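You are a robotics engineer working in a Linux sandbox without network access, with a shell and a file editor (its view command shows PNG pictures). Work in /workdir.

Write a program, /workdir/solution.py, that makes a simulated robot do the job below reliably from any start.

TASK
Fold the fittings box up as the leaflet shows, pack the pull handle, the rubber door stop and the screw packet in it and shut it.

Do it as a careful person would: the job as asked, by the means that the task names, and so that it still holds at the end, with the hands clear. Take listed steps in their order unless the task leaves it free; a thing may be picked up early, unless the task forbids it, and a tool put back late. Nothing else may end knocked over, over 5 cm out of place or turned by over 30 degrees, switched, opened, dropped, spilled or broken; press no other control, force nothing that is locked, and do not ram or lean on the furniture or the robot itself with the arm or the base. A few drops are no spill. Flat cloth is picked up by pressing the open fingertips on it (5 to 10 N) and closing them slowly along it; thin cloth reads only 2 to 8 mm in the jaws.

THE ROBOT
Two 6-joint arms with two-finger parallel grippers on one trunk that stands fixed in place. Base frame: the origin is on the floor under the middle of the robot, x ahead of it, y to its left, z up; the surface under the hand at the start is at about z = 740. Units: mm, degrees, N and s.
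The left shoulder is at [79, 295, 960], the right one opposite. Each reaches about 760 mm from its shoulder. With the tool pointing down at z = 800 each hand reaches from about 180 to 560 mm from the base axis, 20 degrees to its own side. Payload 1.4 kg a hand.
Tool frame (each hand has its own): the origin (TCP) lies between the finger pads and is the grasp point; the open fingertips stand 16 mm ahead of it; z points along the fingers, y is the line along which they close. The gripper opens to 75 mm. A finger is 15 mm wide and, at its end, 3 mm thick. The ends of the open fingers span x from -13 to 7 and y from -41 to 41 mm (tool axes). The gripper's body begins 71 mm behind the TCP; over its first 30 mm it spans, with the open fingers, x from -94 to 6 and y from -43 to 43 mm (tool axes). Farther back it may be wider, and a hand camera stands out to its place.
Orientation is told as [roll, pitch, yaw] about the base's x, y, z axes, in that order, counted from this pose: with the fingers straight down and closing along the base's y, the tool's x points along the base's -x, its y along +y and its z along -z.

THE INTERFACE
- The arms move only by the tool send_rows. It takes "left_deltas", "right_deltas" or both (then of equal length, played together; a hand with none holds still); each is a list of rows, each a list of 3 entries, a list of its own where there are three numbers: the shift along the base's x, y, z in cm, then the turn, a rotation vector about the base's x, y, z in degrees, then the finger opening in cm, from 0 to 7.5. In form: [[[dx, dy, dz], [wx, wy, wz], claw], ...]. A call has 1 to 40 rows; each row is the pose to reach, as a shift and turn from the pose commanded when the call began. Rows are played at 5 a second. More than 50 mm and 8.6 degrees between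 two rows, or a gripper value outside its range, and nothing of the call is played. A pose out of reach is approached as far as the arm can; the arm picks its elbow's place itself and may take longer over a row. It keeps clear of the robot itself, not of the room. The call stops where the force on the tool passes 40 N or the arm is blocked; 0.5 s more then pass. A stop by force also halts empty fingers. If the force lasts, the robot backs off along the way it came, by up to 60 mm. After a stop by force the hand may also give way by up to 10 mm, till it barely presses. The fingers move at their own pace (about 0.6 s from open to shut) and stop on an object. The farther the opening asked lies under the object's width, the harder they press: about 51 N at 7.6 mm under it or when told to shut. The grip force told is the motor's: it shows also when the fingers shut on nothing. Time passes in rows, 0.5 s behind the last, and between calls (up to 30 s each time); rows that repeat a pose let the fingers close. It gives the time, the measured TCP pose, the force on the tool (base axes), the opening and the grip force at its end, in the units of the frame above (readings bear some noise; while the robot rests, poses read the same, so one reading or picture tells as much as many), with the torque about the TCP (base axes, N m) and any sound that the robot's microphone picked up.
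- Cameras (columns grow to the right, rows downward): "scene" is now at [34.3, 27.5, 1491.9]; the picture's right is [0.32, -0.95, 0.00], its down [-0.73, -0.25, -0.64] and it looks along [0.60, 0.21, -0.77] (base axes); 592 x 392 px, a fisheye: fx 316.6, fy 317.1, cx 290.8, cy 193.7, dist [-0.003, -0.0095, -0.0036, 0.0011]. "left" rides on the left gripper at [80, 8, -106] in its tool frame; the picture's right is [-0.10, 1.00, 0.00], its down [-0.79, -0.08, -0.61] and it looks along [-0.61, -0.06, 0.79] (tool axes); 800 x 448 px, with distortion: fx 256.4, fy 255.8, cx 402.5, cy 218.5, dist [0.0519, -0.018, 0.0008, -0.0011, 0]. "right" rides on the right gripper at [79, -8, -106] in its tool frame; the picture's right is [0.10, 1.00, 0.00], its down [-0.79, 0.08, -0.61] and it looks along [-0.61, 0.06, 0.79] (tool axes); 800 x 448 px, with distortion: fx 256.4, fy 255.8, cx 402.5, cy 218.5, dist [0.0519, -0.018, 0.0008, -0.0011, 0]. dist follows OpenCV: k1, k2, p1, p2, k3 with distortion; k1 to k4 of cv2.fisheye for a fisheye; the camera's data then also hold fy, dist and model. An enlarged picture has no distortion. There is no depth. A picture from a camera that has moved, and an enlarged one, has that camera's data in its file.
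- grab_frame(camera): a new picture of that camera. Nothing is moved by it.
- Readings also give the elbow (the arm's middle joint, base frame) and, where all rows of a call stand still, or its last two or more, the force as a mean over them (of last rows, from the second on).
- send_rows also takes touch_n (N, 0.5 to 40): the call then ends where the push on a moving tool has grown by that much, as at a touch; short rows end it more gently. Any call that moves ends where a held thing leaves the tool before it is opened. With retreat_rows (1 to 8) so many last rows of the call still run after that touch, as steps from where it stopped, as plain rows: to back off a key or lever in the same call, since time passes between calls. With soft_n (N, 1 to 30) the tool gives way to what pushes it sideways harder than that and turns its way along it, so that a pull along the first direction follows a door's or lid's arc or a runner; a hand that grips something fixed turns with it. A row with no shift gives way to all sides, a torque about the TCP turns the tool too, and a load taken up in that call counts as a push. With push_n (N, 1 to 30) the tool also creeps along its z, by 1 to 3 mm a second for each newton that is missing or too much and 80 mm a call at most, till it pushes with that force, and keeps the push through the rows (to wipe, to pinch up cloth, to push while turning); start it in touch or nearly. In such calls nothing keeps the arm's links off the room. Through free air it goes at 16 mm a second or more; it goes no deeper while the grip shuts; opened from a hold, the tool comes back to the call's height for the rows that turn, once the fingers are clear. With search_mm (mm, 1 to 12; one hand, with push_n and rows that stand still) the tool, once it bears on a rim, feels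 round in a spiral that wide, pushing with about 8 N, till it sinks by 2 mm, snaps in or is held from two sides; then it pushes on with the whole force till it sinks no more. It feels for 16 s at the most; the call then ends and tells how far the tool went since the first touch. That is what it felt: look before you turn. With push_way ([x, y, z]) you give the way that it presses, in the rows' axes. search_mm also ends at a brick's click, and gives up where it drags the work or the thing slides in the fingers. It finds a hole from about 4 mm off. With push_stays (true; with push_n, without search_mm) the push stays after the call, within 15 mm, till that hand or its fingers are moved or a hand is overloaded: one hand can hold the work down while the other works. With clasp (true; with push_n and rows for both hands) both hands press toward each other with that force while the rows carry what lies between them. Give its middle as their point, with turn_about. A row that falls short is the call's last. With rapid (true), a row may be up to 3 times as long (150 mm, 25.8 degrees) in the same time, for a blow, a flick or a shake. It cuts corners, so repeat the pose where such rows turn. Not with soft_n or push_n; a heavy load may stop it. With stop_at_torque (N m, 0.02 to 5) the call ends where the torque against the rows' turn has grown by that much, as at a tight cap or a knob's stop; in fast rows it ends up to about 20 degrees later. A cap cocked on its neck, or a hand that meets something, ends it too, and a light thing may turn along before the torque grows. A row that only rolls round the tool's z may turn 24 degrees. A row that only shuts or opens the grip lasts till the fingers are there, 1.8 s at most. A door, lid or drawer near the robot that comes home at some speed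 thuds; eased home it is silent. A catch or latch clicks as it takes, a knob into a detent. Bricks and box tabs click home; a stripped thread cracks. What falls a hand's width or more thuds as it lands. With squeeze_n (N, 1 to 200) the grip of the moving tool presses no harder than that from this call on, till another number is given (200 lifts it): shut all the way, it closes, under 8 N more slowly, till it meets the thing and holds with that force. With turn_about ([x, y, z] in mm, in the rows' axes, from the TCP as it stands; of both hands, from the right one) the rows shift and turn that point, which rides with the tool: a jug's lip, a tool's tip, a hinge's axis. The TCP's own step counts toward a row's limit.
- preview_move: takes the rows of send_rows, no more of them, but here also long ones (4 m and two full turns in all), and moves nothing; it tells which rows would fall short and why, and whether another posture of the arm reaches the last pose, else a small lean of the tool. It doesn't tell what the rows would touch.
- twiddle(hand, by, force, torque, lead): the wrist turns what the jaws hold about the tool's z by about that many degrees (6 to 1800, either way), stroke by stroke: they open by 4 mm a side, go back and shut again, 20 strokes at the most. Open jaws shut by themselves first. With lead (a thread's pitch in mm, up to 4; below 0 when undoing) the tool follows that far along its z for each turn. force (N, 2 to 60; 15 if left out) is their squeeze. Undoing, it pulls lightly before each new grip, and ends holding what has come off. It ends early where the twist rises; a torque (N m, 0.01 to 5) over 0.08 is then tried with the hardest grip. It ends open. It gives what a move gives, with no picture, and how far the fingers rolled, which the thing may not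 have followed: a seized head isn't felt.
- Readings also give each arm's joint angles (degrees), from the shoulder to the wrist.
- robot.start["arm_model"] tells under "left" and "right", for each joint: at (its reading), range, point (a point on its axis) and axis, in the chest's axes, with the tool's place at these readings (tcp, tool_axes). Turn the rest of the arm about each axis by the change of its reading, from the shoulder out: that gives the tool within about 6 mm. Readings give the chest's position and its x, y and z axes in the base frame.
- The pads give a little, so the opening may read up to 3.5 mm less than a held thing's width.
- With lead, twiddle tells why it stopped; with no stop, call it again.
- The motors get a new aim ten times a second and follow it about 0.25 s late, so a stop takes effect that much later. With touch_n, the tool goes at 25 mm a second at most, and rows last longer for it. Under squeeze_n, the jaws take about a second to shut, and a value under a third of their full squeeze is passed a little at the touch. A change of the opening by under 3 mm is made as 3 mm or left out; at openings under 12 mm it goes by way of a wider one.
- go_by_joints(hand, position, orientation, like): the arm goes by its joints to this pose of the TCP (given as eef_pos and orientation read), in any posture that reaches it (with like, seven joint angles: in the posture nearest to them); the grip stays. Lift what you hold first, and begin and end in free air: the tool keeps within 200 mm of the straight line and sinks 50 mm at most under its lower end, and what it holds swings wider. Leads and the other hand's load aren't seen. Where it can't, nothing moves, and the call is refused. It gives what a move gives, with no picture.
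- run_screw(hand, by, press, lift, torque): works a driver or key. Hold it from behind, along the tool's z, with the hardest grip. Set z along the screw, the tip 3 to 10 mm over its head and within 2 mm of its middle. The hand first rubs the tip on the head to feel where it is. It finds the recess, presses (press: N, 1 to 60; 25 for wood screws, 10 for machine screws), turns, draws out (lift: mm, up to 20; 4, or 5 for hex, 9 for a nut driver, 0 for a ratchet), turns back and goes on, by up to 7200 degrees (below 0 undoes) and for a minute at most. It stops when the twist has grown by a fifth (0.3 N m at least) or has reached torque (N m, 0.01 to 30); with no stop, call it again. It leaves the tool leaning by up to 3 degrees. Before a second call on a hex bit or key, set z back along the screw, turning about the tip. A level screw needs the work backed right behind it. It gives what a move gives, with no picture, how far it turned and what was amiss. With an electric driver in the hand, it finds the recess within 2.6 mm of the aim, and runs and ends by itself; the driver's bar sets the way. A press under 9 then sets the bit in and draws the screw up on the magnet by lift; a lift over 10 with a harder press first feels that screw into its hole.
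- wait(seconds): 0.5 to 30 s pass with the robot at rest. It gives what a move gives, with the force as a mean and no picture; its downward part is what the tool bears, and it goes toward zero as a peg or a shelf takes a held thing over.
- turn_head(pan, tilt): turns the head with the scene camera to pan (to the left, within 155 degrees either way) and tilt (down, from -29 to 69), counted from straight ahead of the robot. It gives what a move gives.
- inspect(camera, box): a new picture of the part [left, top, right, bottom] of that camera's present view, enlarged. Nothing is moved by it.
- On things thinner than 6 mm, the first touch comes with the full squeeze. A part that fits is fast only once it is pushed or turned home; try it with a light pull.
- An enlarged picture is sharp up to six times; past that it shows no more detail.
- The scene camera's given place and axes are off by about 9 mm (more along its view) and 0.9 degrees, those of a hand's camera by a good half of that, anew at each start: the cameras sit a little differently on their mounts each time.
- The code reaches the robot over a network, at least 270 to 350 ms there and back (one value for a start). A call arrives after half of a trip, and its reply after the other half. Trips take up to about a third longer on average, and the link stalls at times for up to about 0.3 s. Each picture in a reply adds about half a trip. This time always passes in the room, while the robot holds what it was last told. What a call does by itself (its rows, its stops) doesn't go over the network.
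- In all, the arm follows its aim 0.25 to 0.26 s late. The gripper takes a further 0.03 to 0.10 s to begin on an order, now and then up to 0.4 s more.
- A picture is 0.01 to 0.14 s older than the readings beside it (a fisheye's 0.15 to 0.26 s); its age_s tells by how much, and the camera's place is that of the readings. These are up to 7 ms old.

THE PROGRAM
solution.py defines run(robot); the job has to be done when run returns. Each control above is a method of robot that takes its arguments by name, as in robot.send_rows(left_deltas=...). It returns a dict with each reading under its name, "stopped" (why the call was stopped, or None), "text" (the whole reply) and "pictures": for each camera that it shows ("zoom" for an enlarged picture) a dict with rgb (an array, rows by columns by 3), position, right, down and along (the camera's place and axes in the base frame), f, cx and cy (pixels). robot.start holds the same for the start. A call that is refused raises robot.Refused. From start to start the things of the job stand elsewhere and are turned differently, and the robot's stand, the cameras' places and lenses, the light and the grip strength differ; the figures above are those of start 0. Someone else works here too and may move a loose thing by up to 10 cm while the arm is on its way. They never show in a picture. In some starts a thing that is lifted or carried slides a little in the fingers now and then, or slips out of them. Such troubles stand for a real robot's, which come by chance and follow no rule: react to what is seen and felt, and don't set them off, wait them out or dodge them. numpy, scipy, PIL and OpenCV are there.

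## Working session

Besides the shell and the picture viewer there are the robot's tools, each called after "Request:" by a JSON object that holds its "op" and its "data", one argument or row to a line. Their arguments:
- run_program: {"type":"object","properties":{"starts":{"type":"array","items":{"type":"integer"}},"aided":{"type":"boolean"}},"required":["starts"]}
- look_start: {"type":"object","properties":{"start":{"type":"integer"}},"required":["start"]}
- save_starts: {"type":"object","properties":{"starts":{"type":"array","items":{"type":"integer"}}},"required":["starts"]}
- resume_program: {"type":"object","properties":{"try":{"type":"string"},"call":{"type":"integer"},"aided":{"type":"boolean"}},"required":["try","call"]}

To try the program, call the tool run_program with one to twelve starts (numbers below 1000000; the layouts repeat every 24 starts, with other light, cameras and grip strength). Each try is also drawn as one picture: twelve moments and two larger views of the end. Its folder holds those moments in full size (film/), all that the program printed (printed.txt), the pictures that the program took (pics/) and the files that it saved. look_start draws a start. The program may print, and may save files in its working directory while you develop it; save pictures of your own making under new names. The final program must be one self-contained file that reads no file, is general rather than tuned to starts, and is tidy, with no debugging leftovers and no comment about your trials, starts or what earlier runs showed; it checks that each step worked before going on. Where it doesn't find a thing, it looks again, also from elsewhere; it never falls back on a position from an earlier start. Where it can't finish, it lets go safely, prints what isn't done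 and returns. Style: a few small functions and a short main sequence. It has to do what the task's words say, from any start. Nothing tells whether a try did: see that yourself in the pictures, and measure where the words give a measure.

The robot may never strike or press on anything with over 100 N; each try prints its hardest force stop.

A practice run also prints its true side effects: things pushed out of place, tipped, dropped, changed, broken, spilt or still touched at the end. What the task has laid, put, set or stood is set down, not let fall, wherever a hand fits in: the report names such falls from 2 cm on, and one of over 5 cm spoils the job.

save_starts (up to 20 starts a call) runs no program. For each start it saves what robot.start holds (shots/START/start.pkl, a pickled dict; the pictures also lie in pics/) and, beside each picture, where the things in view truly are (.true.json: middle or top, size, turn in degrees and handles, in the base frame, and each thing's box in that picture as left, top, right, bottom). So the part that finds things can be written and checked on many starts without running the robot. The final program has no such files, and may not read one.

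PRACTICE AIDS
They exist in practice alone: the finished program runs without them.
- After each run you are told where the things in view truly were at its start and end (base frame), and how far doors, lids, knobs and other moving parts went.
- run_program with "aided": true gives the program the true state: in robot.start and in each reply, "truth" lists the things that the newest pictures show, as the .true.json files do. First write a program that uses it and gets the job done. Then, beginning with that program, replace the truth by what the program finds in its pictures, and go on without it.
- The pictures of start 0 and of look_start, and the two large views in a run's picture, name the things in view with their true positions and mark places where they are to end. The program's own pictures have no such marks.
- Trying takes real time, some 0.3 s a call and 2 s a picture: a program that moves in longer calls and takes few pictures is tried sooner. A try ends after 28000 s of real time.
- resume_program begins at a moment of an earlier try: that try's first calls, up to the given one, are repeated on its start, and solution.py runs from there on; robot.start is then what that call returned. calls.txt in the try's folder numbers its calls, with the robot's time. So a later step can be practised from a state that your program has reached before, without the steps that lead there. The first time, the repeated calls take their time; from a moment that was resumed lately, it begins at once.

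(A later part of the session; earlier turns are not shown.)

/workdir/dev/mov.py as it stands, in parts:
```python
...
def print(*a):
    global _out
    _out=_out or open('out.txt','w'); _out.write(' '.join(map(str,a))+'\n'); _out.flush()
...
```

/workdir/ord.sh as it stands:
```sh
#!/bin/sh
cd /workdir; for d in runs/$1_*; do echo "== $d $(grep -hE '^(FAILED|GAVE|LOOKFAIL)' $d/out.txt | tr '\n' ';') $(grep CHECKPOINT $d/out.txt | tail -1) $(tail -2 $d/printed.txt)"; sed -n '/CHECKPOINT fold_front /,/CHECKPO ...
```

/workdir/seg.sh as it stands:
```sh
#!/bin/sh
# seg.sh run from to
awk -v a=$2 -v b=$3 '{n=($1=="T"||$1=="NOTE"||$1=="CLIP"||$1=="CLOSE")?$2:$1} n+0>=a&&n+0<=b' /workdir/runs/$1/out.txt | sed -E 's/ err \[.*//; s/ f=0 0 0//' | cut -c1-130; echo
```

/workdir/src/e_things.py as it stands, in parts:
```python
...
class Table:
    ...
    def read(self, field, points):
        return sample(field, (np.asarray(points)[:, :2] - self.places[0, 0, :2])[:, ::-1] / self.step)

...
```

Request:
{"op": "run_program", "data": {
  "starts": [314,294,302,303],
  "aided": true
}}

```text
start 314: the program ran to its end; ended at 1103 s after 383 calls; force stops 0; side effects: none; picture: runs/115_start314/film.png
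truly, at the start (base frame, mm): fittings box middle [345.0, 123.0, 741.0], turned 153.0 degrees; pull handle middle [246.0, 372.0, 750.0], turned 102.0 degrees; fittings box inside top [344.0, 121.0, 743.0], turned 153.0 degrees; rubber door stop middle [517.0, 322.0, 750.0], turned 25.0 degrees; screw packet middle [452.0, -214.0, 750.0], turned -142.0 degrees; fittings box lid middle [254.0, -52.0, 741.0], turned to 0.0 degrees (shut 90.0, open 0.0); fittings box back wall middle [298.0, 33.0, 741.0], turned to -0.0 degrees (shut 90.0, open 0.0); fittings box left lid wing middle [356.0, -108.0, 741.0], turned to 0.0 degrees (shut 90.0, open 0.0); fittings box lid flap middle [212.0, -134.0, 741.0], turned to 0.0 degrees (shut 90.0, open 0.0); fittings box right lid wing middle [150.0, -2.0, 741.0], turned to 0.0 degrees (shut 90.0, open 0.0); fittings box left back ear middle [410.0, -24.0, 741.0], turned to 0.0 degrees (shut 90.0, open 0.0); fittings box right back ear middle [186.0, 91.0, 741.0], turned to 0.0 degrees (shut 90.0, open 0.0); fittings box right front ear middle [279.0, 272.0, 741.0], turned to -0.0 degrees (shut 90.0, open 0.0); fittings box left side middle [457.0, 65.0, 741.0], turned to 0.0 degrees (shut 90.0, open 0.0); fittings box right side middle [232.0, 181.0, 741.0], turned to 0.0 degrees (shut 90.0, open 0.0); fittings box front wall middle [391.0, 213.0, 741.0], turned to -0.0 degrees (shut 90.0, open 0.0)
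truly, at the end (base frame, mm): fittings box middle [382.0, 88.0, 741.0], turned -180.0 degrees; rubber door stop middle [323.0, 108.0, 753.0], turned 24.0 degrees; electric cross screwdriver middle [434.0, 570.0, 899.0], turned -90.0 degrees; screw block middle [320.0, 590.0, 750.0], turned -90.0 degrees; tool block middle [435.0, 570.0, 775.0], turned -90.0 degrees; hub cap middle [250.0, 705.0, 745.0], turned 0.0 degrees; fittings box wall top middle [382.0, 161.0, 791.0], turned to 87.6 degrees (shut 90.0, open 0.0); fittings box front wall middle [382.0, 165.0, 766.0], turned to 89.4 degrees (shut 90.0, open 0.0); fittings box inner wall middle [382.0, 158.0, 767.0], turned to 91.5 degrees (shut 90.0, open 0.0); fittings box lid flap middle [382.0, 153.0, 764.0], turned to 86.0 degrees (shut 90.0, open 0.0)
truly, parts that move: fittings box lid turns from 90 (shut) to 0 (open) degrees: 0 at the start, 0 to 93.9 on the way, 93.9 at the end; fittings box back wall turns from 90 (shut) to 0 (open) degrees: -0 at the start, -0 to 90.5 on the way, 88.8 at the end; fittings box left lid wing turns from 90 (shut) to 0 (open) degrees: 0 at the start, -1.1 to 167.7 on the way, 91.2 at the end; fittings box lid flap turns from 90 (shut) to 0 (open) degrees: 0 at the start, 0 to 109.1 on the way, 86 at the end; fittings box right lid wing turns from 90 (shut) to 0 (open) degrees: 0 at the start, 0 to 170.9 on the way, 89.6 at the end; fittings box left back ear turns from 90 (shut) to 0 (open) degrees: 0 at the start, -6.6 to 165 on the way, 90.3 at the end; fittings box right back ear turns from 90 (shut) to 0 (open) degrees: 0 at the start, -9.8 to 166.8 on the way, 90.7 at the end; fittings box right front ear turns from 90 (shut) to 0 (open) degrees: -0 at the start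, -9.8 to 141.7 on the way, 89.6 at the end

start 294: the program ran to its end; ended at 1015 s after 363 calls; force stops 0; side effects: none; picture: runs/115_start294/film.png
truly, at the start (base frame, mm): fittings box middle [443.0, -149.0, 741.0], turned -4.0 degrees; pull handle middle [544.0, 216.0, 750.0], turned -77.0 degrees; fittings box inside top [443.0, -147.0, 743.0], turned -4.0 degrees; rubber door stop middle [256.0, 159.0, 750.0], turned -69.0 degrees; screw packet middle [472.0, -443.0, 750.0], turned -23.0 degrees; fittings box left front ear middle [310.0, -242.0, 741.0], turned to -0.0 degrees (shut 90.0, open 0.0); fittings box left side middle [317.0, -140.0, 741.0], turned to 0.0 degrees (shut 90.0, open 0.0); fittings box left lid wing middle [342.0, 59.0, 741.0], turned to 0.0 degrees (shut 90.0, open 0.0); fittings box left back ear middle [325.0, -40.0, 741.0], turned to 0.0 degrees (shut 90.0, open 0.0); fittings box front wall middle [436.0, -250.0, 741.0], turned to -0.0 degrees (shut 90.0, open 0.0); fittings box wall top middle [434.0, -278.0, 741.0], turned to -0.0 degrees (shut 90.0, open 0.0); fittings box inner wall middle [432.0, -305.0, 741.0], turned to -0.0 degrees (shut 90.0, open 0.0); fittings box lid middle [457.0, 48.0, 741.0], turned to 0.0 degrees (shut 90.0, open 0.0); fittings box back wall middle [450.0, -48.0, 741.0], turned to -0.0 degrees (shut 90.0, open 0.0); fittings box lid flap middle [464.0, 139.0, 741.0], turned to 0.0 degrees (shut 90.0, open 0.0); fittings box right front ear middle [562.0, -260.0, 741.0], turned to -0.0 degrees (shut 90.0, open 0.0)
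truly, at the end (base frame, mm): fittings box middle [402.0, -123.0, 741.0], turned -2.0 degrees; rubber door stop middle [339.0, -129.0, 753.0], turned -12.0 degrees; electric cross screwdriver middle [484.0, 420.0, 899.0], turned -90.0 degrees; screw block middle [370.0, 440.0, 750.0], turned -90.0 degrees; nylon wheel middle [300.0, 680.0, 745.0], turned -90.0 degrees; tool block middle [485.0, 420.0, 775.0], turned -90.0 degrees; fittings box wall top middle [400.0, -196.0, 791.0], turned to 88.0 degrees (shut 90.0, open 0.0); nylon wheel middle [300.0, 755.0, 745.0], turned -90.0 degrees; fittings box front wall middle [399.0, -199.0, 766.0], turned to 89.4 degrees (shut 90.0, open 0.0); fittings box inner wall middle [400.0, -192.0, 767.0], turned to 91.2 degrees (shut 90.0, open 0.0); fittings box lid flap middle [400.0, -188.0, 764.0], turned to 84.9 degrees (shut 90.0, open 0.0); fittings box left side middle [300.0, -119.0, 766.0], turned to 89.6 degrees (shut 90.0, open 0.0); fittings box left lid wing middle [305.0, -115.0, 769.0], turned to 90.0 degrees (shut 90.0, open 0.0)
truly, parts that move: fittings box left front ear turns from 90 (shut) to 0 (open) degrees: -0 at the start, -10.2 to 139.1 on the way, 89.6 at the end; fittings box left side turns from 90 (shut) to 0 (open) degrees: 0 at the start, 0 to 139.4 on the way, 89.6 at the end; fittings box left lid wing turns from 90 (shut) to 0 (open) degrees: 0 at the start, 0 to 166.5 on the way, 90 at the end; fittings box left back ear turns from 90 (shut) to 0 (open) degrees: 0 at the start, -10.1 to 163.8 on the way, 89.5 at the end; fittings box front wall turns from 90 (shut) to 0 (open) degrees: -0 at the start, -0.1 to 90.5 on the way, 89.4 at the end; fittings box wall top turns from 90 (shut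) to 0 (open) degrees: -0 at the start, -0.3 to 88.1 on the way, 88 at the end; fittings box inner wall turns from 90 (shut) to 0 (open) degrees: -0 at the start, -0.1 to 109.9 on the way, 91.2 at the end; fittings box lid turns from 90 (shut) to 0 (open) degrees: 0 at the start, -0.1 to 94.8 on the way, 94.8 at the end

start 302: the program ran to its end; ended at 1117 s after 385 calls; force stops 0; side effects: none; picture: runs/115_start302/film.png
truly, at the start (base frame, mm): fittings box middle [417.0, -16.0, 741.0], turned -23.0 degrees; pull handle middle [546.0, 355.0, 750.0], turned -17.0 degrees; fittings box inside top [418.0, -15.0, 743.0], turned -23.0 degrees; rubber door stop middle [388.0, 324.0, 750.0], turned 51.0 degrees; screw packet middle [551.0, -348.0, 750.0], turned 57.0 degrees; fittings box left front ear middle [262.0, -63.0, 741.0], turned to -0.0 degrees (shut 90.0, open 0.0); fittings box front wall middle [378.0, -110.0, 741.0], turned to -0.0 degrees (shut 90.0, open 0.0); fittings box wall top middle [368.0, -136.0, 741.0], turned to 0.0 degrees (shut 90.0, open 0.0); fittings box inner wall middle [357.0, -161.0, 741.0], turned to 0.0 degrees (shut 90.0, open 0.0); fittings box left side middle [301.0, 32.0, 741.0], turned to 0.0 degrees (shut 90.0, open 0.0); electric cross screwdriver middle [484.0, 470.0, 899.0], turned -90.0 degrees; hanger screw middle [370.0, 503.0, 762.0], turned 0.0 degrees; hanger screw middle [370.0, 478.0, 762.0], turned 0.0 degrees; hanger screw middle [370.0, 528.0, 762.0], turned 0.0 degrees; hanger screw middle [370.0, 453.0, 762.0], turned 0.0 degrees; way bar (green end pushed in: it drives in; red: o middle [479.0, 470.0, 848.0], slid to 5.0 (shut -5.0, open 5.0)
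truly, at the end (base frame, mm): fittings box middle [382.0, -92.0, 741.0], turned -1.0 degrees; rubber door stop middle [323.0, -99.0, 753.0], turned 49.0 degrees; hanger screw middle [370.0, 478.0, 762.0], turned 0.0 degrees; hanger screw middle [370.0, 453.0, 762.0], turned 0.0 degrees; hanger screw middle [370.0, 503.0, 762.0], turned 0.0 degrees; electric cross screwdriver middle [484.0, 470.0, 899.0], turned -90.0 degrees; hanger screw middle [370.0, 528.0, 762.0], turned 0.0 degrees; screw block middle [370.0, 490.0, 750.0], turned -90.0 degrees; way bar (green end pushed in: it drives in; red: o middle [479.0, 470.0, 848.0], slid to 5.0 (shut -5.0, open 5.0); electric cross screwdriver shaft middle [485.0, 470.0, 795.0], turned to -0.0 degrees (shut 0.0, open 360.0); tool block middle [485.0, 470.0, 775.0], turned -90.0 degrees; fittings box wall top middle [381.0, -165.0, 791.0], turned to 87.0 degrees (shut 90.0, open 0.0); fittings box front wall middle [381.0, -168.0, 766.0], turned to 89.4 degrees (shut 90.0, open 0.0); fittings box inner wall middle [381.0, -161.0, 767.0], turned to 92.1 degrees (shut 90.0, open 0.0); fittings box lid flap middle [381.0, -157.0, 764.0], turned to 85.6 degrees (shut 90.0, open 0.0); nylon wheel middle [300.0, 805.0, 745.0], turned -90.0 degrees
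truly, parts that move: fittings box left front ear turns from 90 (shut) to 0 (open) degrees: -0 at the start, -9.4 to 139.1 on the way, 89.6 at the end; fittings box front wall turns from 90 (shut) to 0 (open) degrees: -0 at the start, -0.1 to 90.5 on the way, 89.4 at the end; fittings box wall top turns from 90 (shut) to 0 (open) degrees: 0 at the start, -0.1 to 87.1 on the way, 87 at the end; fittings box inner wall turns from 90 (shut) to 0 (open) degrees: 0 at the start, -0.9 to 112.2 on the way, 92.1 at the end; fittings box left side turns from 90 (shut) to 0 (open) degrees: 0 at the start, 0 to 139.2 on the way, 89.6 at the end; way bar (green end pushed in: it drives in; red: o slides from -5 (shut) to 5 (open) mm: 5 at the start, 5 to 5 on the way, 5 at the end; electric cross screwdriver shaft turns from 0 (shut) to 360 (open) degrees: -0 at the start, -0 to -0 on the way, -0 at the end; fittings box left lid wing turns from 90 (shut) to 0 (open) degrees: 0 at the start, 0 to 166.2 on the way, 87.9 at the end

start 303: the program ran to its end; ended at 1099 s after 390 calls; force stops 0; side effects: none; picture: runs/115_start303/film.png
truly, at the start (base frame, mm): fittings box middle [371.0, 9.0, 741.0], turned 145.0 degrees; pull handle middle [428.0, 298.0, 750.0], turned -171.0 degrees; fittings box inside top [370.0, 7.0, 743.0], turned 145.0 degrees; rubber door stop middle [400.0, 429.0, 750.0], turned 180.0 degrees; screw packet middle [481.0, -260.0, 750.0], turned -76.0 degrees; fittings box back wall middle [313.0, -75.0, 741.0], turned to -0.0 degrees (shut 90.0, open 0.0); fittings box right front ear middle [325.0, 165.0, 741.0], turned to -0.0 degrees (shut 90.0, open 0.0); fittings box lid middle [259.0, -154.0, 741.0], turned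 to -0.0 degrees (shut 90.0, open 0.0); fittings box left back ear middle [417.0, -146.0, 741.0], turned to 0.0 degrees (shut 90.0, open 0.0); fittings box right back ear middle [210.0, -3.0, 741.0], turned to 0.0 degrees (shut 90.0, open 0.0); fittings box left lid wing middle [353.0, -222.0, 741.0], turned to 0.0 degrees (shut 90.0, open 0.0); fittings box right lid wing middle [162.0, -91.0, 741.0], turned to 0.0 degrees (shut 90.0, open 0.0); fittings box left side middle [475.0, -63.0, 741.0], turned to 0.0 degrees (shut 90.0, open 0.0); fittings box right side middle [267.0, 80.0, 741.0], turned to 0.0 degrees (shut 90.0, open 0.0); fittings box inner wall middle [459.0, 138.0, 741.0], turned to -0.0 degrees (shut 90.0, open 0.0); fittings box wall top middle [444.0, 115.0, 741.0], turned to -0.0 degrees (shut 90.0, open 0.0)
truly, at the end (base frame, mm): fittings box middle [395.0, 79.0, 741.0], turned 179.0 degrees; pull handle middle [386.0, 36.0, 751.0], turned 178.0 degrees; fittings box inside top [394.0, 77.0, 743.0], turned 179.0 degrees; rubber door stop middle [335.0, 101.0, 753.0], turned 180.0 degrees; hanger screw middle [370.0, 553.0, 762.0], turned 0.0 degrees; electric cross screwdriver middle [484.0, 570.0, 899.0], turned -90.0 degrees; hanger screw middle [370.0, 578.0, 762.0], turned 0.0 degrees; hanger screw middle [370.0, 603.0, 762.0], turned 0.0 degrees; way bar (green end pushed in: it drives in; red: o middle [479.0, 570.0, 848.0], slid to 5.0 (shut -5.0, open 5.0); screw block middle [370.0, 590.0, 750.0], turned -90.0 degrees; hanger screw middle [370.0, 628.0, 762.0], turned 0.0 degrees; electric cross screwdriver shaft middle [485.0, 570.0, 795.0], turned to -0.0 degrees (shut 0.0, open 360.0); tool block middle [485.0, 570.0, 775.0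], turned -90.0 degrees; fittings box wall top middle [396.0, 152.0, 791.0], turned to 88.2 degrees (shut 90.0, open 0.0); fittings box front wall middle [396.0, 156.0, 766.0], turned to 89.4 degrees (shut 90.0, open 0.0); fittings box inner wall middle [396.0, 149.0, 767.0], turned to 91.0 degrees (shut 90.0, open 0.0)
truly, parts that move: fittings box back wall turns from 90 (shut) to 0 (open) degrees: -0 at the start, -0 to 90.6 on the way, 88 at the end; fittings box right front ear turns from 90 (shut) to 0 (open) degrees: -0 at the start, -6.3 to 141.2 on the way, 89.6 at the end; fittings box lid turns from 90 (shut) to 0 (open) degrees: -0 at the start, -0.2 to 95 on the way, 95 at the end; fittings box left back ear turns from 90 (shut) to 0 (open) degrees: 0 at the start, -3.2 to 162.4 on the way, 90.7 at the end; fittings box right back ear turns from 90 (shut) to 0 (open) degrees: 0 at the start, -6.2 to 167.5 on the way, 90 at the end; fittings box left lid wing turns from 90 (shut) to 0 (open) degrees: 0 at the start, 0 to 172 on the way, 90.6 at the end; fittings box right lid wing turns from 90 (shut) to 0 (open) degrees: 0 at the start, 0 to 169.7 on the way, 88.7 at the end; fittings box left side turns from 90 (shut) to 0 (open) degrees: 0 at the start, 0 to 136.1 on the way, 89.7 at the end
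```

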